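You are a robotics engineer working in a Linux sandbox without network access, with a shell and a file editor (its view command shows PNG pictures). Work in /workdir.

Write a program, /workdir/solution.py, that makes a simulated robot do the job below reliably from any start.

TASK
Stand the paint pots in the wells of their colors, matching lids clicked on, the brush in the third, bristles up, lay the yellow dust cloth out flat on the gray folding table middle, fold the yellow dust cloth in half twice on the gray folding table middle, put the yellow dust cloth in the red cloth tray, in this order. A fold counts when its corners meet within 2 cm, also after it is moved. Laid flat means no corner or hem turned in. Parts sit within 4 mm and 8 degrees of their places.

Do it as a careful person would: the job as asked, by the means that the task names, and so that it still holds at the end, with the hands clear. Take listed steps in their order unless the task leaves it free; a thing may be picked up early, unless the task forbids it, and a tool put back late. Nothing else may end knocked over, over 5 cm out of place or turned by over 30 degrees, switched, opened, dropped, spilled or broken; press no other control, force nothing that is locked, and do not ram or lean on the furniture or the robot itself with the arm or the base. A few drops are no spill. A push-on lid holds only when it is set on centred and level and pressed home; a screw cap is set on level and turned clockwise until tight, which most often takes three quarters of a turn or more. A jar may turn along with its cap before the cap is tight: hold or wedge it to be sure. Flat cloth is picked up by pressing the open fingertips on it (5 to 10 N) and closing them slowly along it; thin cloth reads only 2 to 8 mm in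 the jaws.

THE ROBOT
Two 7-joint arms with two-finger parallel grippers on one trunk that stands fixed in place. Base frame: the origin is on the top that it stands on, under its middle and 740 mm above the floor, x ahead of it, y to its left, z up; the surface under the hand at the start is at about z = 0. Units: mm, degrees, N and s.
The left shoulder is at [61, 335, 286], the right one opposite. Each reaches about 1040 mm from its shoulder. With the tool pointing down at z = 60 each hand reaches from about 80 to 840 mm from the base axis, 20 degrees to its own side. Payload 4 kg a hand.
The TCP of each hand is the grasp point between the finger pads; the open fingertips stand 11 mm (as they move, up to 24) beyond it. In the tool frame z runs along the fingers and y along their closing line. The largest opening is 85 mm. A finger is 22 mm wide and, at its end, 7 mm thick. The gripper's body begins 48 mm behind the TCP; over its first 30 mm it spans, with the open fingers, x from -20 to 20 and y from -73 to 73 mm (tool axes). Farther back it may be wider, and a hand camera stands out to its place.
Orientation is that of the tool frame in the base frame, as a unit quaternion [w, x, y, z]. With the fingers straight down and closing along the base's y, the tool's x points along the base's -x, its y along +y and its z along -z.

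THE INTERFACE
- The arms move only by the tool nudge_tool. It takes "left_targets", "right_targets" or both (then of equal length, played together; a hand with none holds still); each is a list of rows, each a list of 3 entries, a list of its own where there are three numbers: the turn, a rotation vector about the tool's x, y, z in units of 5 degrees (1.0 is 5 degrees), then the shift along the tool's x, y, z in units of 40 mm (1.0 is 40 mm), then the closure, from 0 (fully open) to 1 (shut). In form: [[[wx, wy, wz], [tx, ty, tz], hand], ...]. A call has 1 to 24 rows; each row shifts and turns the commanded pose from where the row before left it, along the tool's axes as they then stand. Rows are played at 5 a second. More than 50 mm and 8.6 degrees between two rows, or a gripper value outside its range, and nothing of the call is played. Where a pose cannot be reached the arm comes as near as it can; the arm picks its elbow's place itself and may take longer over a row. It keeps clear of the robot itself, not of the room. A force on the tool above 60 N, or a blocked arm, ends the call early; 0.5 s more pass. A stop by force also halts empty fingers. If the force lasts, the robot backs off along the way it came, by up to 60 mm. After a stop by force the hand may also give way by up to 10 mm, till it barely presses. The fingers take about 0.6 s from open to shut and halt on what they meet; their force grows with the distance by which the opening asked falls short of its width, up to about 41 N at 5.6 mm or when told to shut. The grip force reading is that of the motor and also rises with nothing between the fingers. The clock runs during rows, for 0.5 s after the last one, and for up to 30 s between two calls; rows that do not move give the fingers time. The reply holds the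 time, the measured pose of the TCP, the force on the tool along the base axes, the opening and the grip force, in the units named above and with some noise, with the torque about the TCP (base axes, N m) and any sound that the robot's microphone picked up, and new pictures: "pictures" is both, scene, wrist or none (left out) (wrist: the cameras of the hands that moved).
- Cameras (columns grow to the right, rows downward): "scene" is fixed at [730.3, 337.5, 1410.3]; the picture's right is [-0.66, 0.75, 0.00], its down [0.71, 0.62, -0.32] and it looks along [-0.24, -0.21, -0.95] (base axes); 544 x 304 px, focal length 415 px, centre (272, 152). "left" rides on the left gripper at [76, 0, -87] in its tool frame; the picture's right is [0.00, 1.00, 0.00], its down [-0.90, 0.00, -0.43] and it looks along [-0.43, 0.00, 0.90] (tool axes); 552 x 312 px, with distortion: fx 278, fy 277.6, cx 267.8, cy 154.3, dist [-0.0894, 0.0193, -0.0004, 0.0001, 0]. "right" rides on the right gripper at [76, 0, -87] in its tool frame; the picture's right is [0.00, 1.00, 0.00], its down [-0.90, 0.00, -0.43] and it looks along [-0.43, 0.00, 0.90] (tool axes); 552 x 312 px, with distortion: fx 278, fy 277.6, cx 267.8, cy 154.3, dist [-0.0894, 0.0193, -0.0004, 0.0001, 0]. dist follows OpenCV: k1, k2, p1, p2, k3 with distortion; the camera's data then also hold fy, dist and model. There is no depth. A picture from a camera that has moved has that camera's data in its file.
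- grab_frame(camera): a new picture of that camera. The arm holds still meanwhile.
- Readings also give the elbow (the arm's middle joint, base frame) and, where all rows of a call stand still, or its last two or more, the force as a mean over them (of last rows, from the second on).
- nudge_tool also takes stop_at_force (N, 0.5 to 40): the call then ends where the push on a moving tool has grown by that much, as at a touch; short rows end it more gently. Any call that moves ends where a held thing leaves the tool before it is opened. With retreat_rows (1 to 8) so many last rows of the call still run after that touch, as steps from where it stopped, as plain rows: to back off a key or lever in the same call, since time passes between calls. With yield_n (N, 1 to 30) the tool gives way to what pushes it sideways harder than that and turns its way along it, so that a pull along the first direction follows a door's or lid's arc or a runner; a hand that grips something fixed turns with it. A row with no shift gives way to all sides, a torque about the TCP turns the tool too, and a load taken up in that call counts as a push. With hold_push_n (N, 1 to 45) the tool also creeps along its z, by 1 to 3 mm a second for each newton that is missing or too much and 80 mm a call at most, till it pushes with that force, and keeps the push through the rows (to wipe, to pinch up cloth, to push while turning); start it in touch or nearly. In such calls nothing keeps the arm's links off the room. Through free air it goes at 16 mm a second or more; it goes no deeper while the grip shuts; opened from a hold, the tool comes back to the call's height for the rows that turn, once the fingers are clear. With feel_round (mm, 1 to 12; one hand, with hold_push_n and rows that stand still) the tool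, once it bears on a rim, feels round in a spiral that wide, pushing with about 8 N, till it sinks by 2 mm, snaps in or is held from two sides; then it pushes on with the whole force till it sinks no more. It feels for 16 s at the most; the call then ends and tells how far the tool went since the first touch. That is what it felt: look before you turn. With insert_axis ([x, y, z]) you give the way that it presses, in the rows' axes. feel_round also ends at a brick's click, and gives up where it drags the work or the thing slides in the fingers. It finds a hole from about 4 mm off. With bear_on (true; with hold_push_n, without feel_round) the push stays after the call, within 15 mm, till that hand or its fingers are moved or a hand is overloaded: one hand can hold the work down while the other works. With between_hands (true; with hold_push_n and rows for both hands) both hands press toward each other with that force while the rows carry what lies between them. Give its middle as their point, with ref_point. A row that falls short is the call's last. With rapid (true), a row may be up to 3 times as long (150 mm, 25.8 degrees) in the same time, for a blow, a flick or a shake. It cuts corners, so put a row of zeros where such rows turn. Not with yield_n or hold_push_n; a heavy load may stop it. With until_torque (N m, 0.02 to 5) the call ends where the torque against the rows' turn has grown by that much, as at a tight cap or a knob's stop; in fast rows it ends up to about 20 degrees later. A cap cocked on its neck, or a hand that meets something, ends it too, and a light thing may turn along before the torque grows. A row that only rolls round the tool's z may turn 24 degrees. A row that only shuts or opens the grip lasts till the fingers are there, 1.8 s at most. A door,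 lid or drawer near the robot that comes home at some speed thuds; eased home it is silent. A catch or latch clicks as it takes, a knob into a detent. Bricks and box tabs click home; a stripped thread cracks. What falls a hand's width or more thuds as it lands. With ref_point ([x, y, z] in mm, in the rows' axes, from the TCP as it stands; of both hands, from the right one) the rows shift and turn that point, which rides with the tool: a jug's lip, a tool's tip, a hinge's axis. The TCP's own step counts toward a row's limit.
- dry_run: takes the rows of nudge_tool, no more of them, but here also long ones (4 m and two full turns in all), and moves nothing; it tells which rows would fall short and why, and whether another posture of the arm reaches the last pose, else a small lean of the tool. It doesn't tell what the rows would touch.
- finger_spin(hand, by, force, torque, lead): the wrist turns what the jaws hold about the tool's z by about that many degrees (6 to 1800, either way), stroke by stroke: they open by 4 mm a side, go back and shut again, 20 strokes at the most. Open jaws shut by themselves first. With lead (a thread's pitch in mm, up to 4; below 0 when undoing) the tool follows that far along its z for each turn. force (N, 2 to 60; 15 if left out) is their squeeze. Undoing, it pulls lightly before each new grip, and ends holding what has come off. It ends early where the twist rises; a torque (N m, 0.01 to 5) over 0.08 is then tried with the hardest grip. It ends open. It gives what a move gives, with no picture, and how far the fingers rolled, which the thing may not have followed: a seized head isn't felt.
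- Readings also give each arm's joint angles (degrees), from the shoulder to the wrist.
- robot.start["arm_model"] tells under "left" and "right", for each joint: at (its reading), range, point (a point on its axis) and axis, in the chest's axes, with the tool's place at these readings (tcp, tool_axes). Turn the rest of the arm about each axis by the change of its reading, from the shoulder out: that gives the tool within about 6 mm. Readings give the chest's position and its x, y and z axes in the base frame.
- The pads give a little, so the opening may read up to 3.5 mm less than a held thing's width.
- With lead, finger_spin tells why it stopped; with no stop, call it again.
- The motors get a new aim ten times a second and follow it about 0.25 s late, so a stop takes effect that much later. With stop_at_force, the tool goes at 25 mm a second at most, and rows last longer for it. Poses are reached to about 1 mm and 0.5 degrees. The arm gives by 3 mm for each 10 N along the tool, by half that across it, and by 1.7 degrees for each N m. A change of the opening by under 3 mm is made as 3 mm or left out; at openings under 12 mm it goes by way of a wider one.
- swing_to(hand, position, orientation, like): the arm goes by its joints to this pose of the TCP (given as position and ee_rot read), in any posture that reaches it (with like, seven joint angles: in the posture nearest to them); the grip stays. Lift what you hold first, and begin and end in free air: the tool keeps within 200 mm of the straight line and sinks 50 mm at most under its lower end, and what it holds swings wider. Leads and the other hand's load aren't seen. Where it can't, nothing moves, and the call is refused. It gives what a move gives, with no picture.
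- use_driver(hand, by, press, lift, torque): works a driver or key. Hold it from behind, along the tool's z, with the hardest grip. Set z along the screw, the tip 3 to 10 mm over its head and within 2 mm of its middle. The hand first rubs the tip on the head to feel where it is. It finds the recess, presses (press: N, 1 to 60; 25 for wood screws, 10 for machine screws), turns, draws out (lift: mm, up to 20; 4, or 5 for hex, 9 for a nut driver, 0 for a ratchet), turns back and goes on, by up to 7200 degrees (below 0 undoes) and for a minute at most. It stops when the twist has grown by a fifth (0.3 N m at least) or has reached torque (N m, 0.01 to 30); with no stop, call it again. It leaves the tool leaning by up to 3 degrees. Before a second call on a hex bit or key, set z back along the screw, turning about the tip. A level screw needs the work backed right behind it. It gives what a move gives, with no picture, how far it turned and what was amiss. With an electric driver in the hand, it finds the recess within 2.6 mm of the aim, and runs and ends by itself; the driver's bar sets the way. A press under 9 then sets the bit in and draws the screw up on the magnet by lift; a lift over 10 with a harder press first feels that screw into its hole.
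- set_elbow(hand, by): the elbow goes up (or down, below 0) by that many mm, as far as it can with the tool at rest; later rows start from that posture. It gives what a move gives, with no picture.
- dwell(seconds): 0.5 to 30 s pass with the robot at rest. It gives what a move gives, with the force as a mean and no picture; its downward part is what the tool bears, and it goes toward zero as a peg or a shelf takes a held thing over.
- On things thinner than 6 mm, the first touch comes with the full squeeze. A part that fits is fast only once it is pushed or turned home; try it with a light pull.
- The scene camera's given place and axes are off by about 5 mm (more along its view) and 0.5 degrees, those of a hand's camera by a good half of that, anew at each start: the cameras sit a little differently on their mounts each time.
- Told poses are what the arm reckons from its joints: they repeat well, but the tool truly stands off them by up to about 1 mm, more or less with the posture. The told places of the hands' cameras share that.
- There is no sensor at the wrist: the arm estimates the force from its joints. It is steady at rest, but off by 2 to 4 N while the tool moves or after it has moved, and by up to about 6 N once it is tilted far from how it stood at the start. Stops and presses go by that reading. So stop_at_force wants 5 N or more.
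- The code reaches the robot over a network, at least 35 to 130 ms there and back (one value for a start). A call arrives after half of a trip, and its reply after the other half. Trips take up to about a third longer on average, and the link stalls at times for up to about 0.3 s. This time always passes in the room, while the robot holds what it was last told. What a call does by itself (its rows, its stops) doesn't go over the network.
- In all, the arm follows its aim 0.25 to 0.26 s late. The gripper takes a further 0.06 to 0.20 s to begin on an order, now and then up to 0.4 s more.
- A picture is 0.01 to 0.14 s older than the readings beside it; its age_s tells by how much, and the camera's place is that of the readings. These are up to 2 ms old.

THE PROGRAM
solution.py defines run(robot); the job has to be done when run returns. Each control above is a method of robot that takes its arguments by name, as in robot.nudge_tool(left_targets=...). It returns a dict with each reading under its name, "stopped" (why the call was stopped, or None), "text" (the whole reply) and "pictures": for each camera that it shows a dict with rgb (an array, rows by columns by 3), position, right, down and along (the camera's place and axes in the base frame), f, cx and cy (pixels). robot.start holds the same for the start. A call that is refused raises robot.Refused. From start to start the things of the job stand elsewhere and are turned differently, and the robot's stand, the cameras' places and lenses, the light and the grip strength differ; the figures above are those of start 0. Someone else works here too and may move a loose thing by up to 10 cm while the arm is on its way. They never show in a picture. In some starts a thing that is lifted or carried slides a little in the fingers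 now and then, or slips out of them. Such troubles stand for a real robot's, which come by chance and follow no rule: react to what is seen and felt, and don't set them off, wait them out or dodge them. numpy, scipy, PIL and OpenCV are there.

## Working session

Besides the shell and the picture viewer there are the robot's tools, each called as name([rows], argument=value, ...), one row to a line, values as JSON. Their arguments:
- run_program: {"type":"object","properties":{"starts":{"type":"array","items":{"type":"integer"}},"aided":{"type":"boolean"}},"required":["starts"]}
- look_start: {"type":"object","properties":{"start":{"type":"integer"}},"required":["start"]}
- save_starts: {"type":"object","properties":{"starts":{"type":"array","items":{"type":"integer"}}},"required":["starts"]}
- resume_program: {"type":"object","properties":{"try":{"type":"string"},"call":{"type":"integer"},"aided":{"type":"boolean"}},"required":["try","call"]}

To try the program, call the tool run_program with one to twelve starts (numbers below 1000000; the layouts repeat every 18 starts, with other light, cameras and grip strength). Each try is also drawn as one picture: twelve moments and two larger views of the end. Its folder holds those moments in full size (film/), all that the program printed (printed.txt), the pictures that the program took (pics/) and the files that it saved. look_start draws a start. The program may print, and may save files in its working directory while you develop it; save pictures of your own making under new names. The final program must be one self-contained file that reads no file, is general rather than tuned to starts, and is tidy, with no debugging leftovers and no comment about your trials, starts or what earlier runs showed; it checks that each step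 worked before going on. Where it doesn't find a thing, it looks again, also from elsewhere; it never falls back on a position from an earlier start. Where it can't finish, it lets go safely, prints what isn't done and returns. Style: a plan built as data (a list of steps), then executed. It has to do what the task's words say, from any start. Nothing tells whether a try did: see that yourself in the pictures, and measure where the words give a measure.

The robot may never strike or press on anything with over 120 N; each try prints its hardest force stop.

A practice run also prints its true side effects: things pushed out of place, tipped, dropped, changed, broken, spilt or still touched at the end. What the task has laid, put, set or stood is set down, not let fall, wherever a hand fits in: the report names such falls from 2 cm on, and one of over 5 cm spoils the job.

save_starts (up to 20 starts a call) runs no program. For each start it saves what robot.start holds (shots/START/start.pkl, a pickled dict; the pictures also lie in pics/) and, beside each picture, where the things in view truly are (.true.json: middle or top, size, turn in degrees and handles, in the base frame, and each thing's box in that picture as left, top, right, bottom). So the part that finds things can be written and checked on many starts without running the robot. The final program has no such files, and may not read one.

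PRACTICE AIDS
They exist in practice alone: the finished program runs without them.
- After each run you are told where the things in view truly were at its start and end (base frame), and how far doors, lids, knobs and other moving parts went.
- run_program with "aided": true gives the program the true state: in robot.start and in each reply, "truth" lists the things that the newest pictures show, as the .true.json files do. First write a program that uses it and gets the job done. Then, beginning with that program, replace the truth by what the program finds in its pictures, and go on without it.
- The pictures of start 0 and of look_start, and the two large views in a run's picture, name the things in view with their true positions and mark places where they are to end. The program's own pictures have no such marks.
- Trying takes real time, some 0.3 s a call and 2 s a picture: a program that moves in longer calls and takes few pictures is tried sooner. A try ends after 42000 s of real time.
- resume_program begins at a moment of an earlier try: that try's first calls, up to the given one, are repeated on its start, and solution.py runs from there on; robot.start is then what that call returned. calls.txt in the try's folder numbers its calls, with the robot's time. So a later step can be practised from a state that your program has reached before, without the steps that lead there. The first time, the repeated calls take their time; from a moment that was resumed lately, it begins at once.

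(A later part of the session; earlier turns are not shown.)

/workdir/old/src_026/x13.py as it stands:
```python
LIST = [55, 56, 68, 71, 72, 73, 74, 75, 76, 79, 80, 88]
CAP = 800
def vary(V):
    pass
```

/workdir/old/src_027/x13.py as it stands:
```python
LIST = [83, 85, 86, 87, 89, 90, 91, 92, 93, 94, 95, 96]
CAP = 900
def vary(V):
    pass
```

```bash
cd /workdir && cat src/g_cloth.py
```

```text
# ---------------------------------------------------------------- handling the cloth
# Most moves with the cloth are of one kind: pinch it, let it hang, glide it onto the table and let go.
# Held by two corners it spreads out. Held by the ends of its middle line it falls in half, corner on corner.

MIDDLE_SIZE = 400.0
ROBOT_BLOCKS = [block((0, 0), (0, 0), 50, 60), block((0, 0), (42, 0), 32, 110),
                block((61, 335), (61, 335), 54, 300), block((61, -335), (61, -335), 54, 300)]


@dataclasses.dataclass
class Grip:
    """A place to pinch: the fingers close along the heading, give or take the play in degrees."""
    xy: np.ndarray
    heading: float
    opening: float
    play: float = 0.0
    height: float = 2.0
    upright: float = 12.0       # the lean that costs one
    slant: float = None         # at a corner: from the heading to the line that halves the corner
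    curled: bool = False        # at a corner: whether its tip is turned under


@dataclasses.dataclass
class Hold:
    """How the cloth hangs from its grips, and how it is to lie behind them when it has landed."""
    grips: list
    span: float                 # between the hands
    drop: float                 # from the fingertips down to the hem
    lead: float                 # of the cloth ahead of the hands
    width: float
    body: float = None          # held by an edge or a corner: the heading from there into the cloth
    lean: tuple = (0.0,)        # of the fingers, in the last keys
    strict: float = 12.0        # the miss of that lean that costs one
    rear: tuple = (0.0, 0.0)    # toward the side that had better trail, as long as the cost of its leading
    clockwise: float = 0.0      # the cost of each degree that the cloth is turned that way, which tends to skew it
    bias: float = 0.0           # of the pinches, toward the side that will trail
    stray: float = 25.0         # the cost of landing wholly outside the table's middle
    nearest: float = 0.0        # the least x that is sought for the middle of the landed cloth
    then: object = None         # from a flight to the holds that may come next, the likeliest first
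    after: object = None        # from a flight to the further cost of how it leaves the cloth
    EXACT = 0                   # in so many last keys the lean has to be the wished one

    @property
    def length(self):
        return self.drop + self.lead

    @property
    def glide(self):
        """Rows of distance ahead and height of the fingertips that lay the cloth out behind them, hem first."""
        drop = self.drop
        return np.array([(0, drop + 18), (70, drop - 22), (drop / 2 + 58, drop / 2), (drop + 14, 32), (drop + 36, 18)])


class Lay(Hold):
    """A hold by an edge. Its glide ends straight down, so that the held hem lands ahead, and with a stroke onward."""
    OVER, SLANT, BACK, PULL, LEAN, EXACT = 28.0, -4.0, 22.0, 2.8, 28.0, 2

    @property
    def length(self):
        return self.drop + self.lead + 20

    @property
    def glide(self):
        drop, end = self.drop, self.drop + 32
        return np.vstack([super().glide[:3], (drop + 10, self.OVER + 16), (end, self.OVER),
                          (end + self.SLANT, 10), (end + self.SLANT, 5), (end + 35, 5)])


@dataclasses.dataclass
class Flight:
    """A planned move: each hand's grip and its keys from the pinch on, and how the cloth lands."""
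    cost: float
    hold: Hold
    grips: dict
    keys: dict
    course: float
    ahead: np.ndarray           # at the pinch: toward the side of the cloth that will lead
    shape: np.ndarray           # the landed cloth's corners, the two by the hands first

    def part(self, first, last=None):
        return [keys[first:last] for keys in self.keys.values()]


class ClothHandler:
    """Plans and makes single moves with the cloth."""

    def __init__(self, scene):
        self.scene, self.body = scene, scene.body

    # ------------------------------------------------------------ planning

    @staticmethod
    def pinch_ways(hand, grip):
        """The ways down onto a grip, with their costs."""
        ways, costs = [], []
        for turn in (0.0, -grip.play, grip.play)[:3 if grip.play else 1]:
            for yaw in hand.yaws(grip.xy, grip.heading + 90 + turn):
                for lean in (0, -4, 4, -10, 10, -20, 20):
                    low = tip_pose(grip.xy + heading(yaw) * lean * 0.4, grip.height + abs(lean) * 0.17, yaw,
                                   heading(yaw) * lean, grip.opening)
                    ways.append([moved(low, dz=SAFE_HEIGHT), moved(low, dz=40), low])
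                    costs.append((turn / 15) ** 2 + (lean / grip.upright) ** 2)
        return np.array(ways), np.array(costs)

    def pinches(self, grips, keep=3):
        """The cheapest ways to take the grips, no two alike in their wrists' turns: (cost, {hand: (grip, pose)})."""
        body, found = self.body, []
        for hands in itertools.permutations(body.hands):
            options = [self.pinch_ways(hand, grip) for hand, grip in zip(hands, grips)]
            options += [(np.array([[body.rest_pose(hands[1])] * 3]), 0.0)] * (2 - len(grips))
            trials = [Rehearsal(hand, ways, body.blocks(), steps=1) for hand, (ways, _) in zip(hands, options)]
            costs = [trial.cost + extra for trial, (_, extra) in zip(trials, options)]
            picks = np.array(list(itertools.product(*[np.argsort(cost)[:10] for cost in costs])))
            gaps = gap_between(trials[0].balls[picks[:, 0]], COARSE_RADII, trials[1].balls[picks[:, 1]], COARSE_RADII)
            total = sum(cost[pick] for cost, pick in zip(costs, picks.T)) + 2 * tightest(gaps, 10, 45)
            seen = []
            for i in np.argsort(total):
                lows = np.array([trial.ways[pick, -1] for trial, pick in zip(trials, picks[i])])
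                if total[i] < FORBIDDEN and all(abs(lows[:, 3] - other).max() > 90 for other in seen):
                    seen.append(lows[:, 3])
                    found.append((float(total[i]), dict(zip(hands, zip(grips, lows)))))
        return sorted(found, key=lambda option: option[0])[:keep]

    def ease(self, grips):
        """The cost of taking these grips."""
        return min([FORBIDDEN] + [cost for cost, _ in self.pinches(grips, 1)])

    def outside(self, corners):
        """The share of a rectangle that lies outside the table's middle."""
        u, v = (share.reshape(-1, 1) for share in np.meshgrid(*[np.linspace(0.03, 0.97, 12)] * 2))
        points = corners[..., :1, :] + u * (corners[..., 1:2, :] - corners[..., :1, :]) \
            + v * (corners[..., 3:, :] - corners[..., :1, :])
        return np.clip((abs(points - self.scene.middle).max(-1) - MIDDLE_SIZE / 2) / 24 + 0.5, 0, 1).mean(-1)

    def room(self, points):
        """How far these places on the table are from the robot and from all that stands there."""
        tray = self.scene.tray
        beside = (abs(spun(points - tray.xy, -tray.yaw)) - (tray.LENGTH / 2, tray.WIDTH / 2)).max(-1)
        return np.minimum(plan_gap(points, np.array(ROBOT_BLOCKS + self.body.things())).min(-1), beside)

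    def landings(self, hold):
        """Places to land the cloth on: rows of cost, the hands' last x and y, and their course; and the cloth's corners."""
        shifts = np.array([(x, y) for x in range(-40, 161, 20) for y in range(-120, 121, 30)], float)
        centres = np.maximum(self.scene.middle, (hold.nearest, -math.inf)) + shifts
        along, aside = np.linspace(20 - hold.glide[-1, 0], hold.lead + 6, 21), np.linspace(-0.5, 0.5, 17) * hold.width
        swept = np.array([*itertools.product(along, aside[::8]), *itertools.product(along[::10], aside)])
        rows, corners = [], []
        for course in range(-180, 180, 15):
            ends = centres + heading(course) * (hold.length / 2 - hold.lead)
            shapes = centres[:, None] + rectangle((0, 0), course, hold.length, hold.width)
            cost = hold.stray * self.outside(shapes) + (shifts ** 2).sum(1) / 130 ** 2 \
                + 2 * squeeze(self.room(ends[:, None] + spun(swept, course)).min(1), 4, 25)
            best = np.argsort(cost)[[0, 1, 2, 4, 7, 11, 17, 25]]
            rows.append(np.c_[cost[best], ends[best], np.full(len(best), course)]), corners.append(shapes[best])
        rows, corners = np.vstack(rows), np.vstack(corners)
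        return rows[rows[:, 0] < FORBIDDEN], corners[rows[:, 0] < FORBIDDEN]

    @staticmethod
    def ways(hold, taken, ends, courses):
        """For each landing, each hand's keys from the pinch to the end of the glide, and how far the cloth turns."""
        glide, places = hold.glide, np.array([grip.xy for grip, _ in taken.values()])
        centre = places.mean(0)
        line = bearing(places[0] - places[-1]) if len(places) == 2 else hold.body + 90
        if hold.body is None:
            turns = wrap(courses - line - 90, 180)
        else:
            ahead = line + 90 + 180 * (abs(wrap(line + 90 - hold.body)) < 90)
            turns = wrap(courses - ahead)
        onward = np.array([heading(course) for course in courses])
        shares = np.r_[0, 0, 0, 0.33, 0.67, [1] * (1 + len(glide))]
        spans = np.r_[0, min(hold.span, apart(places[0], places[-1])), [hold.span] * (len(shares) - 2)]
        ways = {}
        for (hand, (grip, low)), side in zip(taken.items(), (1, -1) if len(places) == 2 else (0,)):
            half = np.array([[heading(line + turn * share) * side for share in shares] for turn in turns])
            keys = np.zeros(half.shape[:2] + (7,))
            keys[:, :, :2] = centre + (ends - onward * glide[-1, 0] - centre)[:, None] * shares[:, None] + half * spans[:, None] / 2
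            keys[:, 6:, :2] += onward[:, None] * glide[:, :1]
            keys[:, 0, :2] = grip.xy
            keys[:, :, 2] = np.r_[max(min(110.0, hold.drop / 2), tip_of(low)[2]), [hold.drop + 45] * 5, glide[:, 1]]
            twist = 0.0
            if grip.slant is not None:
                twist = wrap(bearing(-heading(line) * side - heading(ahead)) - grip.heading - grip.slant)
            keys[:, :, 3] = low[3] + turns[:, None] * shares + twist * np.r_[0, 0.5, 0.5, [1] * (3 + len(glide))]
            ways[hand] = keys
        wishes = onward[:, None] * np.r_[[0] * (len(shares) - len(hold.lean)), hold.lean][:, None]
        leans = easy_leans({hand: keys[:, :, :3].reshape(-1, 3) for hand, keys in ways.items()}, wishes.reshape(-1, 2))
        for hand, (grip, low) in taken.items():
            keys = ways[hand]
            misses, last = leans[hand].reshape(wishes.shape) - wishes, len(shares) - hold.EXACT
            misses[:, last:] *= np.maximum(0, 1 - 6 / (np.linalg.norm(misses[:, last:], axis=2, keepdims=True) + 1e-9))
            keys[:, :, 4:6] = wishes + misses
            keys[:, 0, 4:6] = (keys[:, 0, 4:6] + low[4:6]) / 2
            ways[hand] = np.concatenate([np.tile(low, (len(turns), 1, 1)), by_tips(keys)], 1)
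            ways[hand][:, :2, :2] -= hold.bias * np.array([[heading(angle)] for angle in courses - turns])
        return ways, turns

    def flights(self, hold, pinches=None):
        """The flights that can be made with a hold, the easiest first."""
        pinches = pinches or self.pinches(hold.grips)
        rows, shapes = self.landings(hold) if pinches else ((), ())
        flights = []
        for cost, taken in pinches if len(rows) else ():
            ways, turns = self.ways(hold, taken, rows[:, 1:3], rows[:, 3])
            ahead = np.array([heading(angle) for angle in rows[:, 3] - turns])
            total = cost + rows[:, 0] + (turns / 120) ** 2 + np.maximum(0, ahead @ hold.rear) - hold.clockwise * np.minimum(0, turns)
            easy, onward = np.ones(len(rows), bool), np.array([heading(course) for course in rows[:, 3]])
            for hand, keys in ways.items():
                leans = (keys[:, -len(hold.lean):, 4:6] * onward[:, None]).sum(2)
                total += (((leans - hold.lean) / hold.strict) ** 2).mean(1)
                if hold.EXACT:
                    total += 1.5 * np.maximum(leans[:, -1], 0) + np.linalg.norm(keys[:, -1, 4:6], axis=1) / 3
                azimuth = np.degrees(np.arctan2(*(keys[:, :, 1::-1] - hand.model.shoulder[1::-1]).transpose(2, 0, 1)))
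                easy &= abs(keys[:, :, 3] - azimuth).max(1) < 185
            ranks = ((rows[:, 3] == rows[:, 3:]) & (total < total[:, None])).sum(1)
            picks = np.flatnonzero(easy)[np.argsort((total + 0.8 * ranks)[easy])[:52]]
            strains = self.body.rate({hand: keys[picks] for hand, keys in ways.items()}) if len(picks) else ()
            flights += [(Flight(total[i] + strain, hold, {hand: grip for hand, (grip, _) in taken.items()},
                                {hand: keys[i] for hand, keys in ways.items()}, rows[i, 3], ahead[i], shapes[i]), strain)
                        for i, strain in zip(picks, strains)]
        flights.sort(key=lambda pair: pair[0].cost)
        for flight, strain in flights[:3] if flights and flights[0][0].cost >= FORBIDDEN else ():
            eased, flight.keys = self.body.polish(flight.keys, np.r_[[0.02] * (len(hold.glide) + 5), 0.1, 0.3])
            flight.cost += eased - strain
        return sorted((flight for flight, _ in flights if flight.cost < FORBIDDEN), key=lambda flight: flight.cost)

    def plan(self, hold):
        """The best flight for a hold, with a view to the move that is to follow it; or None."""
        tried = []
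        for flight in self.flights(hold):
            if flight.cost >= min([FORBIDDEN] + [other.cost - 0.3 for other in tried]) or len(tried) == 16:
                break
            if all(abs(flight.shape - other.shape).max() > 45 for other in tried):
                flight.cost += hold.after(flight) if hold.after else 0
                if hold.then:
                    flight.cost += min(FORBIDDEN / 2, max(self.ease(following.grips) for following in hold.then(flight)))
                tried.append(flight)
        tried.sort(key=lambda flight: flight.cost)
        best = None
        for flight in tried[:5]:
            if best and best.cost < flight.cost + 1.5:
                break
            if hold.then and flight.cost < FORBIDDEN / 2:
                following = self.flights(hold.then(flight)[0])
                flight.cost += min(following[0].cost, FORBIDDEN / 4) * 0.7 if following else FORBIDDEN / 2
            best = flight if not best or flight.cost < best.cost else best
        return best

    # ------------------------------------------------------------ moving

    def press(self, lows, force):
        """Sets the fingertips on the cloth at these poses; a hand with none keeps out of the way."""
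        body = self.body
        body.travel({hand: moved(lows[hand], dz=SAFE_HEIGHT) if hand in lows else body.rest_pose(hand) for hand in body.hands})
        body.play_out(Path(*lows).to(*[moved(low, dz=14) for low in lows.values()]))
        for hand in lows:
            hand.aim = moved(hand.pose, opening=hand.aim[6])
        body.play_out(Path(*lows).to(*[moved(low, dz=1) for low in lows.values()], rows=2))
        self.bear_down(list(lows), force)

    def bear_down(self, hands, force):
        self.body.play(Path(*hands).to(*[hand.braced(force) for hand in hands], rows=3).wait(1), hold_push_n=force)

    def slide_jaws(self, hands, openings, force, stroke=(0.0, 0.0)):
        """Opens or closes the fingers step by step while their tips stay pressed on the cloth.

        The tips reach out as they close, and the hand makes room for that a row late, so that the push never drops."""
        path, step = Path(*hands), np.array(stroke) / len(openings)
        rises = 0.6 * np.diff(tip_reach(np.r_[hands[0].aim[6], openings]))
        for opening, rise in zip(openings, rises if rises.sum() < 0 else np.r_[0.3, rises]):
            path.to(*[moved(p, step, rise, opening) for p in path.ends()])
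        self.body.play(path.wait(2) if step.any() else path, hold_push_n=force)

    def rise_to(self, hands, height, speed):
        self.body.play_out(Path(*hands).to(*[moved(hand.aim, dz=height - tip_of(hand.aim)[2]) for hand in hands], speed=speed))

    def pinch(self, flight, force):
        """Pinches the cloth up and lifts it a little; gives the thickness in each of the hold's grips."""
        hands, opening = list(flight.keys), flight.hold.grips[0].opening
        self.press({hand: keys[0] for hand, keys in flight.keys.items()}, force)
        self.slide_jaws(hands, [*np.linspace(opening, 14, max(2, round(opening / 16)))[1:], 0.0], force)
        self.rise_to(hands, 26, 60)
        return np.array([hand.opening for hand in hands])

    def put_back(self, flight, opening):
        """Undoes a pinch: the fingers draw the cloth flat again as they open."""
        hands = list(flight.keys)
        self.rise_to(hands, 4, 60)
        self.bear_down(hands, 7)
        self.slide_jaws(hands, np.linspace(14, opening, round(opening / 14)), 7)
        self.rise_to(hands, 35, 90)

    def hang(self, flight):
        """Lifts the pinched cloth and draws the hands apart, a hem till it is taut. The rest of the flight keeps that span."""
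        hands, wide = list(flight.keys), [keys[3] for keys in flight.keys.values()]
        by_hem = isinstance(flight.hold, Lay)
        slack = max(-8.0 * by_hem, flight.hold.span - apart(flight.hold.grips[0].xy, flight.hold.grips[-1].xy))
        line = unit((tip_of(wide[0]) - tip_of(wide[-1]))[:2])

        def widened(by):
            return [moved(p, side * line * by / 2) for p, side in zip(wide, (1, -1))]

        def tension():
            return float((hands[-1].force - hands[0].force)[:2] @ line / 2)

        self.body.play_out(Path(*hands).through(flight.part(1, 2), 130).through(flight.part(2, 3), 190).wait(1))
        if len(hands) < 2:
            return
        gain, idle = -min(slack, 16) * by_hem, None
        if slack + gain > 8 and self.body.play(Path(*hands).to(*widened(gain), speed=14), stop_at_force=12):
            gain = apart(*[tip_of(hand.pose) for hand in hands]) - flight.hold.span - 8
        for gain in np.arange(gain, min(gain + 37, 25), 4) if by_hem else ():
            self.body.play_out(Path(*hands).to(*widened(gain)).wait(3))
            idle = np.clip(tension(), 0, 4) if idle is None else idle
            if tension() - idle > Lay.PULL:
                break
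        self.change_span(flight, gain)

    def change_span(self, flight, gain):
        """Fits the rest of a flight to the span that the cloth has allowed. With a much shorter one it is planned anew."""
        first, second = flight.part(3)
        lines = (first - second)[:, :2] / np.linalg.norm((first - second)[:, :2], axis=1, keepdims=True)
        first[:, :2] += lines * gain / 2
        second[:, :2] -= lines * gain / 2
        if gain < -14:
            taken = {hand: (flight.grips[hand], keys[0]) for hand, keys in flight.keys.items()}
            others = self.flights(dataclasses.replace(flight.hold, span=flight.hold.span + gain), [(0.0, taken)])
            if not others:
                raise Trouble("the cloth is held too short to be laid out")
            flight.keys, flight.course, flight.shape = others[0].keys, others[0].course, others[0].shape

    def glide(self, flight):
        """Lets the pinched cloth hang, and lays it out behind the hands."""
        hands = list(flight.keys)
        self.hang(flight)
        self.body.raise_elbows(hands, 15)
        self.body.play_out(Path(*hands).through(flight.part(3, 8), 190).wait(4))
        self.body.raise_elbows(hands, 12)
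        self.body.play_out(Path(*hands).through(flight.part(8, 10), 150).through(flight.part(10, 12), 90))

    def let_go(self, flight):
        """Lets go of a crease and draws the fingers off it."""
        path = Path(*flight.keys).grip(36, 2).wait(1)
        self.body.play_out(path.to(*[moved(p, heading(flight.course) * 40, 30) for p in path.ends()], speed=80).up(70))

    def set_down(self, flight):
        """Lands the held hem. The fingers open, pressed on it, as they stroke onward, and so draw the pinches flat.

        A curled tip is first wiped open on the table. Where the arms have no room for all this, the hem is just let go."""
        body, hands, onward = self.body, list(flight.keys), heading(flight.course)
        body.raise_elbows(hands, 9)
        path = Path(*hands)
        if body.foresee({hand: np.vstack([hand.aim, keys[-3:]]) for hand, keys in flight.keys.items()})[1].min() < 14:
            body.play_out(path.grip(44, 3).up(100))
            return
        if any(grip.curled for grip in flight.grips.values()):
            path.to(*[moved(keys[-3], -onward * Lay.BACK, -1) for keys in flight.keys.values()], speed=60)
        landed = [moved(keys[-2], dz=np.linalg.norm(keys[-2, 4:6]) * 0.17) for keys in flight.keys.values()]
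        body.play_out(path.through(flight.part(-3, -2), 60).to(*landed, speed=60).wait(1))
        self.bear_down(hands, 9)
        self.slide_jaws(hands, np.linspace(12, 44, 5), 9, onward * np.diff(flight.hold.glide[-2:, 0]))
        body.play_out(Path(*hands).up(30, speed=90).up(70))

    def pat(self, spots, outward, height=2.0, sweep=0.0):
        """Presses the cloth flat with the shut fingertips, spot after spot. They sweep outward so far before they press."""
        body, options = self.body, []
        for hand in body.hands:
            ways, costs = [], []
            for yaw, lean, aside in itertools.product(hand.yaws(spots[0], bearing(outward) + 90), (0, -10, 10, -20, 20), (0, -5, 5)):
                lows = [tip_pose(spot, height + abs(aside) * 0.19, yaw, outward * lean + across(outward) * aside)
                        for spot in (spots[0], spots[-1])]
                first = moved(lows[0], -outward * sweep)
                ways.append([moved(first, dz=SAFE_HEIGHT), first, *lows, moved(lows[1], dz=SAFE_HEIGHT)])
                costs.append((lean / 14) ** 2 + (aside / 4) ** 2 + abs(yaw - hand.aim[3]) / 180)
            costs = body.rate({hand: np.array(ways)}) + costs
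            options.append((costs.min() + (hand is body.right), hand, ways[np.argmin(costs)]))
        cost, hand, way = min(options, key=lambda option: option[0])
        if cost >= FORBIDDEN:
            for part in np.array_split(spots, 2) if len(spots) > 2 else ():
                self.pat(part, outward, height, sweep)
            return
        body.travel({other: way[0] if other is hand else body.rest_pose(other) for other in body.hands})
        path = Path(hand)
        for low in np.linspace(way[2], way[3], len(spots)):
            first = moved(low, -outward * sweep)
            body.play_out(path.to(moved(first, dz=26)).through([[moved(first, dz=3), moved(low, dz=3)]], 60))
            body.play(Path(hand).wait(5), hold_push_n=14)
            path = Path(hand).to(moved(low, dz=26))
        body.play_out(path.up(100))

    def drag(self, corners, goal):
        """Slides a folded cloth, with the open fingertips pressed on its middle, till its corners lie at the goal."""
        hand, start, end = self.body.left, corners.mean(0), goal.mean(0)
        diagonal = bearing(corners[3] - corners[1])
        shares, ways, costs = np.linspace(0, 1, 7), [], []
        least = wrap(bearing(goal[3] - goal[1]) - diagonal)
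        for bow, late, yaw, lean, whole in itertools.product((0, 0.12, -0.1, -0.2), (0.0, 0.35), hand.yaws(start, diagonal, 45),
                                                             (0, -8, 8, -16, 16), (least, least + 360)[:1 + (least < -90)]):
            places = start + np.outer(shares, end - start) + np.outer(np.sin(np.pi * shares ** 0.7), across(end - start) * bow)
            turns = whole * np.clip((shares - late) / 0.6, 0, 1)
            room = self.room(np.array([place + spun(corners - start, turn) for place, turn in zip(places, turns)]))
            ways.append([pose(place, 7 + abs(lean) * 0.17, yaw + turn, heading(yaw + turn) * lean, 80) for place, turn in zip(places, turns)])
            costs.append(abs(bow) * 8 + abs(lean) / 4 + late + abs(whole) / 90 + abs(wrap(yaw - diagonal - 90, 180)) / 20
                         + 3 * np.minimum(squeeze(room[1:].min(), 0, 30), 20))
        ways = by_tips(ways)
        costs = self.body.rate({hand: ways}) + costs
        if costs.min() >= FORBIDDEN:
            raise Trouble("no way to slide the cloth")
        way = ways[np.argmin(costs)]
        self.press({hand: way[0]}, 9)
        self.body.play(Path(hand).through([way[1:] + np.eye(7)[2] * (hand.aim[2] - way[0, 2])], 90).wait(1), hold_push_n=9)
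        self.body.play_out(Path(hand).up(30, speed=80).up(70))
```

```bash
cd /workdir && cat src/dev.py src/dev2.py src/x13.py build.sh ev3.sh
```

```text
# ---------------------------------------------------------------- DEV
import pickle, time, os, sys, traceback
np.set_printoptions(precision=1, suppress=True, linewidth=200)
_play, _swing = Body.play, Body.swing
START = int(os.getcwd().split('start')[-1].split('_')[0]) if 'start' in os.getcwd().split('/')[-1] else -1
def log(*a):
    with open('log.txt', 'a') as f: _print(*a, file=f)
_print = print
def print(*a):
    log('PRINT', *a); _print(*a)
def _state(self, h, want):
    log('    ', h.side[0], ' '.join(f'{v:.1f}' for v in h.pose), '| err', ' '.join(f'{v:.1f}' for v in (h.pose - want)[:4]), '| F', ' '.join(f'{v:.1f}' for v in h.force), '| T', ' '.join(f'{v:.2f}' for v in np.array(self.reply[h.side + '_ft_torque']) @ axes_of(h.pose)), '| q', *np.degrees(h.joints).round().astype(int))
def _text(self):
    extra = [l for l in self.reply['text'].split('\n') if not l.startswith(('left', 'right', 'chest', 'clock', 'stopped', 'stops so'))]
    if extra: log('     TEXT', extra)
def _who(n=2):
    f, names = sys._getframe(n), []
    while f and len(names) < 3: names.append(f.f_code.co_name); f = f.f_back
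    return '<'.join(names)
def _logged(self, path, **o):
    t = time.time(); want = dict(zip(path.hands, path.ends()))
    r = _play(self, path, **o)
    log(f"[{self.reply['clock']:.1f}] {_who()} rows {len(path.rows[path.hands[0]])-1} real {time.time()-t:.0f} {o or ''} {(r or '')[:110]}")
    for h in path.hands: _state(self, h, want[h])
    _text(self)
    return r
def _swung(self, hand, goal):
    t = time.time(); r = _swing(self, hand, goal)
    log(f"[{self.reply['clock']:.1f}] SWING real {time.time()-t:.0f} {r or ''}"); _state(self, hand, goal); _text(self)
    return r
_arrived = Body.arrived
def _elbowed(self, goals):
    q = {h: h.joints.copy() for h in goals}; t = self.reply['clock']; r = _arrived(self, goals)
    if t != self.reply['clock'] or not r: log(f"[{self.reply['clock']:.1f}] ELBOW", '' if r else 'ASTRAY', *[f'{h.side} {np.degrees(q[h]).round()} -> {np.degrees(h.joints).round()}' for h in goals])
    return r
Body.play, Body.swing, Body.arrived = _logged, _swung, _elbowed
SHOTS = []
class Spy:
    """keeps every picture with the truth beside it"""
    def __init__(self, robot): self.r = robot; self.scene = None; self.tag = ''
    def __getattr__(self, n): return getattr(self.r, n)
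    def grab_frame(self, camera):
        r = self.r.grab_frame(camera=camera); T = {t['name']: t for t in r.get('truth', [])}; sc = self.scene
        sh = dict(n=len(SHOTS), tag=self.tag or _who(3), camera=camera, pic=r['pictures'][camera], truth=T, opening={h.side: h.opening for h in sc.body.hands}, poses={h.side: h.pose.copy() for h in sc.body.hands},
                  mount=sc.mount.copy(), gray=sc.gray, pose=sc.hand.pose.copy(), clock=sc.body.reply['clock'])
        SHOTS.append(dict(truth=T, tag=sh['tag'])); self.tag = ''
        with open('shots.pk', 'ab') as f: pickle.dump(sh, f)
        c = T.get('yellow dust cloth')
        log('SHOT', sh['n'], sh['tag'], *(('CLOTH', np.array(c['own_corners']).astype(int).tolist(), 'open', c['lies_open'], 'top', c['top_z']) if c else ()))
        return r
def spied(robot):
    spy = Spy(robot); init = Scene.__init__
    def __init__(self, body): init(self, body); spy.scene = self
    Scene.__init__ = __init__
    return spy
def last(name):
    return next((s['truth'][name] for s in SHOTS[::-1] if name in s['truth']), None)
class Cap(BaseException): pass
_run, _take = run, Body.take
def _capped(self, reply):
    r = _take(self, reply)
    if reply['clock'] > CAP: raise Cap()
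    return r
Body.take = _capped
LAY = {}
def cloth_line(tag):
    c = SHOTS[-1]['truth'].get('yellow dust cloth')
    if not c: return f'{tag} no truth'
    C = np.array(c['own_corners']); d = lambda i, j: int(round(np.linalg.norm(C[i] - C[j])))
    D = {f'{i}{j}': d(i, j) for i, j in ((0, 3), (1, 2), (0, 1), (2, 3), (0, 2), (1, 3))}
    if max(D.values()) < 90:
        ds = f'SPREAD {max(D.values())}'
        if len(LAY.get('order', ())) == 4:
            R = C[LAY['order']]; C = R; ds += f" T{LAY['top']}"
            if 'frame' in LAY: X = ((R[:, :2] - R[1, :2]) @ LAY['frame']).round().astype(int); ds += f' OB,IT,OT-IB {X[[0, 2, 3]].tolist()}'.replace(', ', ',')
    else: ds = ' '.join(f'{k}:{v}' for k, v in D.items() if (v < 70 or min(D.values()) >= 70) and (c['lies_open'] < .8 or k not in ('02', '13')))
    return f"{tag} n{len(SHOTS) - 1} open {c['lies_open']} top {c['top_z']:.0f} z {str(C[:, 2].astype(int).tolist()).replace(' ', '')} {ds}"
def watch(cls, name, shoot=None, show=None, before=None):
    f = getattr(cls, name)
    def g(self, *a, **k):
        if before: before(self, *a)
        r = f(self, *a, **k)
        cams = shoot(self, *a) if shoot else ()
        for cam in cams:
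            self.body.robot.tag = name; self.body.robot.grab_frame(camera=cam)
        log('EV', round(self.body.reply['clock']), name, show(self, r, *a) if show else '', cloth_line('|') if cams or name == 'see' else '')
        return r
    setattr(cls, name, g)
def _sheet(self, s, *a):
    size = CLOTH if s.area > 60000 or a[0] > 400 else HALF if s.area > 34000 else QUARTER; l = s.flaws(size).round().astype(int); q = s.quad(); L = side_lengths(q).round().astype(int).tolist()
    return f"{'' if s.whole else 'PART '}{L} w{s.flaws(size)[2]:.1f} c{s.flaws(size)[3]:.1f}".replace(', ', ',')
def _at(grips):
    c = last('yellow dust cloth'); C = np.array(c['own_corners'])[:, :2] if c else np.zeros((4, 2))
    return ' '.join(f'{np.argmin(d)}@{d.min():.0f}' for g in grips for d in [np.linalg.norm(C - g.xy, axis=1)])
def _before(self, fl, force, *more):
    h = fl.hold; c = last('yellow dust cloth'); LAY['at'] = _at(h.grips) if isinstance(h, Lay) else ''
    if not isinstance(h, Lay) and c:
        C = np.array(c['own_corners'])[:, :2]; k = fl.part(0)[0]; u = heading(fl.course - (k[6, 3] - k[0, 3])); back = [i for i in range(4) if (C[i] - C.mean(0)) @ u < 0]
        if force < 12: LAY['top'] = back
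        else:
            top = LAY['top']; LAY['order'] = [i for t, b in ((1, 0), (0, 0), (0, 1), (1, 1)) for i in range(4) if (i in top) == t and (i in back) == b]
            u = heading(fl.course); toward = unit(tip_of(fl.part(0)[1][-1])[:2] - tip_of(k[-1])[:2]); LAY['frame'] = np.c_[u, toward]
_both = lambda s, fl, *a: [h.side for h in fl.keys]
_open = lambda s, r, fl, *a: str([h.opening for h in fl.keys])
watch(ClothWork, 'see', show=_sheet)
watch(ClothHandler, 'pinch', lambda s, fl, f: _both(s, fl) if isinstance(fl.hold, Lay) else (), before=_before, show=lambda s, r, fl, f: f'{"" if isinstance(fl.hold, Lay) else "F1 " if f < 12 else "F2 "}{r} {"".join(h.side[0] for h in fl.keys)} o{fl.hold.grips[0].opening:.0f} {LAY["at"]} span {fl.hold.span:.0f} cost {fl.cost:.0f} at {fl.shape.mean(0).round().astype(int)} c{fl.course:.0f}')
watch(ClothWork, 'wings', show=lambda s, r, fl: str(r.round().tolist()).replace('.0', '').replace(' ', '') + cloth_line(' |'))
watch(ClothHandler, 'glide', lambda s, fl: _both(s, fl)[:1], show=_open)
watch(ClothHandler, 'put_back')
watch(ClothHandler, 'change_span', show=lambda s, r, fl, g: f'taut {fl.hold.span + g:.0f} gain {g:.0f}')
watch(ClothWork, 'smooth_corners')
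watch(ClothHandler, 'drag', before=lambda *a: LAY.pop('frame', 0))
_out = Body.play_out
def _outed(self, path):
    r = _out(self, path); who = _who(2)
    if who.startswith('stow') and tip_of(path.ends()[0])[2] < 60:
        for h in path.hands: self.robot.tag = 'in ' + who.split('<')[0]; self.robot.grab_frame(camera=h.side)
        log('EV', who.split('<')[0], [h.opening for h in path.hands], 'LEFT' if r else '', cloth_line('|'))
    elif r: log('EV left the tool', who)
    return r
Body.play_out = _outed
_execute = execute
def execute(plan, body):
    undone = _execute(plan, body)
    while not undone:
        log('EV', round(body.reply['clock']), 'ALL DONE', cloth_line('|')); _print('ALL DONE at', body.reply['clock'])
        if body.reply['clock'] > CAP - 200: break
        undone = _execute(plan[6:], body)
    return undone
def run(robot):
    vary(LIST.index(START) if START in LIST else 0)
    try: _run(spied(robot))
    except Cap: log('EV CAP'); _print('CAP')
    except Exception: log('CRASH', traceback.format_exc()); _print('CRASH')
LIST = []
CAP = 1200
def vary(V):
    pass
#!/bin/bash
# usage: build.sh [extra files...]
cd /workdir; cat src/[a-z]_*.py "$@" > solution.py; python3 -c "import ast;ast.parse(open('solution.py').read())"
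#!/bin/bash
run=$1; shift
for s in "$@"; do echo "== $s L$((s%18))"; grep -E "^(EV|PRINT|CRASH)" runs/${run}_start$s/log.txt | sed 's/^EV //' | grep -vE "^[0-9]+ (glide|pat|drag) |^stow" | awk '/ pinch /{sub(/ \|.*/,"")} /change_span/{printf "   %s %s", $4, $6; getline; } {print}' | sed -E 's/ open [0-9.]+ top/ t/; s/ cost / $/; s/ span / s/; s/ z \[[-0-9,]*\]//; s/ 0[123]:[0-9]{3}//g; s/ [12][23]:[0-9]{3}//g; s/ +\|/|/; s/ +$//' | cut -c1-150; done
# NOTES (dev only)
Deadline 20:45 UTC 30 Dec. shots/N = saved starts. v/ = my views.
```

```bash
cd /workdir && for f in f_sheet g_cloth h_work; do diff old/src_028/$f.py src/$f.py; done; cat old/src_028/x13.py
```

```text
36a37
>     clockwise: float = 0.0      # the cost of each degree that the cloth is turned that way, which tends to skew it
171c172,173
<         shares = np.r_[0, 0, 0.33, 0.67, [1] * (1 + len(glide))]
---
>         shares = np.r_[0, 0, 0, 0.33, 0.67, [1] * (1 + len(glide))]
>         spans = np.r_[0, min(hold.span, apart(places[0], places[-1])), [hold.span] * (len(shares) - 2)]
176,177c178,179
<             keys[:, :, :2] = centre + (ends - onward * glide[-1, 0] - centre)[:, None] * shares[:, None] + half * hold.span / 2
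<             keys[:, 5:, :2] += onward[:, None] * glide[:, :1]
---
>             keys[:, :, :2] = centre + (ends - onward * glide[-1, 0] - centre)[:, None] * shares[:, None] + half * spans[:, None] / 2
>             keys[:, 6:, :2] += onward[:, None] * glide[:, :1]
179c181
<             keys[:, :, 2] = np.r_[max(min(110.0, hold.drop / 2), tip_of(low)[2]), [hold.drop + 45] * 4, glide[:, 1]]
---
>             keys[:, :, 2] = np.r_[max(min(110.0, hold.drop / 2), tip_of(low)[2]), [hold.drop + 45] * 5, glide[:, 1]]
183c185
<             keys[:, :, 3] = low[3] + turns[:, None] * shares + twist * np.r_[0, 0.5, [1] * (3 + len(glide))]
---
>             keys[:, :, 3] = low[3] + turns[:, None] * shares + twist * np.r_[0, 0.5, 0.5, [1] * (3 + len(glide))]
205c207
<             total = cost + rows[:, 0] + (turns / 120) ** 2 + np.maximum(0, ahead @ hold.rear)
---
>             total = cost + rows[:, 0] + (turns / 120) ** 2 + np.maximum(0, ahead @ hold.rear) - hold.clockwise * np.minimum(0, turns)
222c224
<             eased, flight.keys = self.body.polish(flight.keys, np.r_[[0.02] * (len(hold.glide) + 4), 0.1, 0.3])
---
>             eased, flight.keys = self.body.polish(flight.keys, np.r_[[0.02] * (len(hold.glide) + 5), 0.1, 0.3])
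294c296
<         hands, wide = list(flight.keys), [keys[2] for keys in flight.keys.values()]
---
>         hands, wide = list(flight.keys), [keys[3] for keys in flight.keys.values()]
305c307
<         self.body.play_out(Path(*hands).through(flight.part(1, 2), 130).through([[p] for p in widened(-slack)], 190).wait(1))
---
>         self.body.play_out(Path(*hands).through(flight.part(1, 2), 130).through(flight.part(2, 3), 190).wait(1))
320c322
<         first, second = flight.part(2)
---
>         first, second = flight.part(3)
336c338
<         self.body.play_out(Path(*hands).through(flight.part(2, 7), 190).wait(4))
---
>         self.body.play_out(Path(*hands).through(flight.part(3, 8), 190).wait(4))
338c340
<         self.body.play_out(Path(*hands).through(flight.part(7, 9), 150).through(flight.part(9, 11), 90))
---
>         self.body.play_out(Path(*hands).through(flight.part(8, 10), 150).through(flight.part(10, 12), 90))
7c7
< HALF, QUARTER = np.array([276.0, 167.0]), np.array([168.0, 140.0])
---
> HALF, QUARTER = np.array([276.0, 167.0]), np.array([168.0, 139.0])
18c18
<     SECOND_INSETS, SECOND_FORCE, SECOND_BIAS = (16, 14), 14, 3.5
---
>     SECOND_INSETS, SECOND_FORCE, SECOND_BIAS = (16, 14), 14, 5.5
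29c29
<         self.misses, self.creased = 0, False
---
>         self.rounds, self.misses, self.creased = 0, 0, False
31a32,36
>     @property
>     def leeway(self):
>         """A factor on the limits of the checks: where many rounds have failed, the camera may be measuring a little off."""
>         return 1 + 0.04 * np.clip(self.rounds - 5, 0, 7)
> 
150c155
<         scene.heap, self.shunned = [], []
---
>         scene.heap, self.shunned, self.rounds = [], [], self.rounds + 1
188c193
<                                 rear=-5 * heading(laid.course) if laid else np.zeros(2), then=second_holds)
---
>                                 bias=1.0, clockwise=0.12, rear=-5 * heading(laid.course) if laid else np.zeros(2), then=second_holds)
228a234
>         slack += 4 * (self.leeway - 1)
240,257d245
<     def take_both_layers(self):
<         """Pinches the cloth that is folded once. Both layers are held if the open side is thick and neither stays behind."""
<         for _ in range(3):
<             flight = self.handler.plan(self.second_hold(self.corners))
<             if not flight:
<                 break
<             held, reaches = self.handler.pinch(flight, self.SECOND_FORCE), self.wings(flight)
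<             mostly, most = reaches[:, :, 0], reaches[:, :, 1]
<             uneven = np.any(abs(np.diff(mostly) + 2 * self.SECOND_BIAS) > 11) or np.any(most - mostly > 10)
<             if np.all(held > (4.2, 3)) and held.max() < 9.5 and not uneven:
<                 return flight
<             self.handler.put_back(flight, FULL_OPEN)
<             sheet = self.see(360, self.corners)
<             self.corners = ordered(sheet.quad(), self.corners)
<             if not sheet.fits(HALF, 32, 8, 10, 8.5):
<                 break
<         raise Trouble("both layers of the cloth could not be taken")
< 
259c247,256
<         flight = self.take_both_layers()
---
>         """Both layers are held if the pinch at the open side is thick and neither layer stays behind on the table."""
>         flight = self.handler.plan(self.second_hold(self.corners))
>         if not flight:
>             raise Trouble("no way to fold the cloth again")
>         held, reaches = self.handler.pinch(flight, self.SECOND_FORCE), self.wings(flight)
>         mostly, most = reaches[:, :, 0], reaches[:, :, 1]
>         uneven = np.any(abs(np.diff(mostly) + 2 * self.SECOND_BIAS) > 11) or np.any(most - mostly > 10)
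>         if uneven or np.any(held < (3.8, 3)) or held.max() > 9.5:
>             self.handler.put_back(flight, FULL_OPEN)
>             raise Trouble("both layers of the cloth could not be taken")
262c259
<         if not self.lies_folded(self.landed_quarter(flight), 12, 12, 9, 9):
---
>         if not self.lies_folded(self.landed_quarter(flight), 10, 8, 6, 9.5):
269c266
<         return sheet.fits(QUARTER, *limits)
---
>         return sheet.fits(QUARTER, *np.multiply(limits, self.leeway))
321c318
<         if hand.opening < 2.5:
---
>         if hand.opening < 3.3:
323c320
<             raise Trouble("the fingers missed the folded cloth")
---
>             raise Trouble("the fingers did not take all four layers")
325,328d321
<         if self.gapes(hand):
<             self.near, self.folds = self.scene.middle + (120, 70), 0
<             body.travel({hand: moved(hand.aim, self.near - hand.aim[:2])})
<             raise Trouble("a corner of the folded cloth is not in the fingers")
335c328
<         if not self.lies_folded(spun(self.corners - self.corners.mean(0), turn) + tray.xy, 12, 12, 12, 12):
---
>         if not self.lies_folded(spun(self.corners - self.corners.mean(0), turn) + tray.xy, 12, 12, 8, 16):
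337,341d329
< 
<     def gapes(self, hand):
<         """Whether the folded cloth hangs open, as it does when a corner has dropped: it then fills more of the hand's view."""
<         view = self.scene.shoot(hand)
<         return (is_yellow(view.colours) * view.clear).mean() > 0.088
LIST = [97, 98, 99, 100, 101, 103, 104, 105, 106, 107, 108, 109]
CAP = 1200
def vary(V):
    ClothWork.SECOND_INSETS = ((16, 14), (36, 14))[V % 2]
    Lay.BACK = (22.0, 0.0)[V // 2 % 2]
    log('VARY', ClothWork.SECOND_INSETS, Lay.BACK)
```

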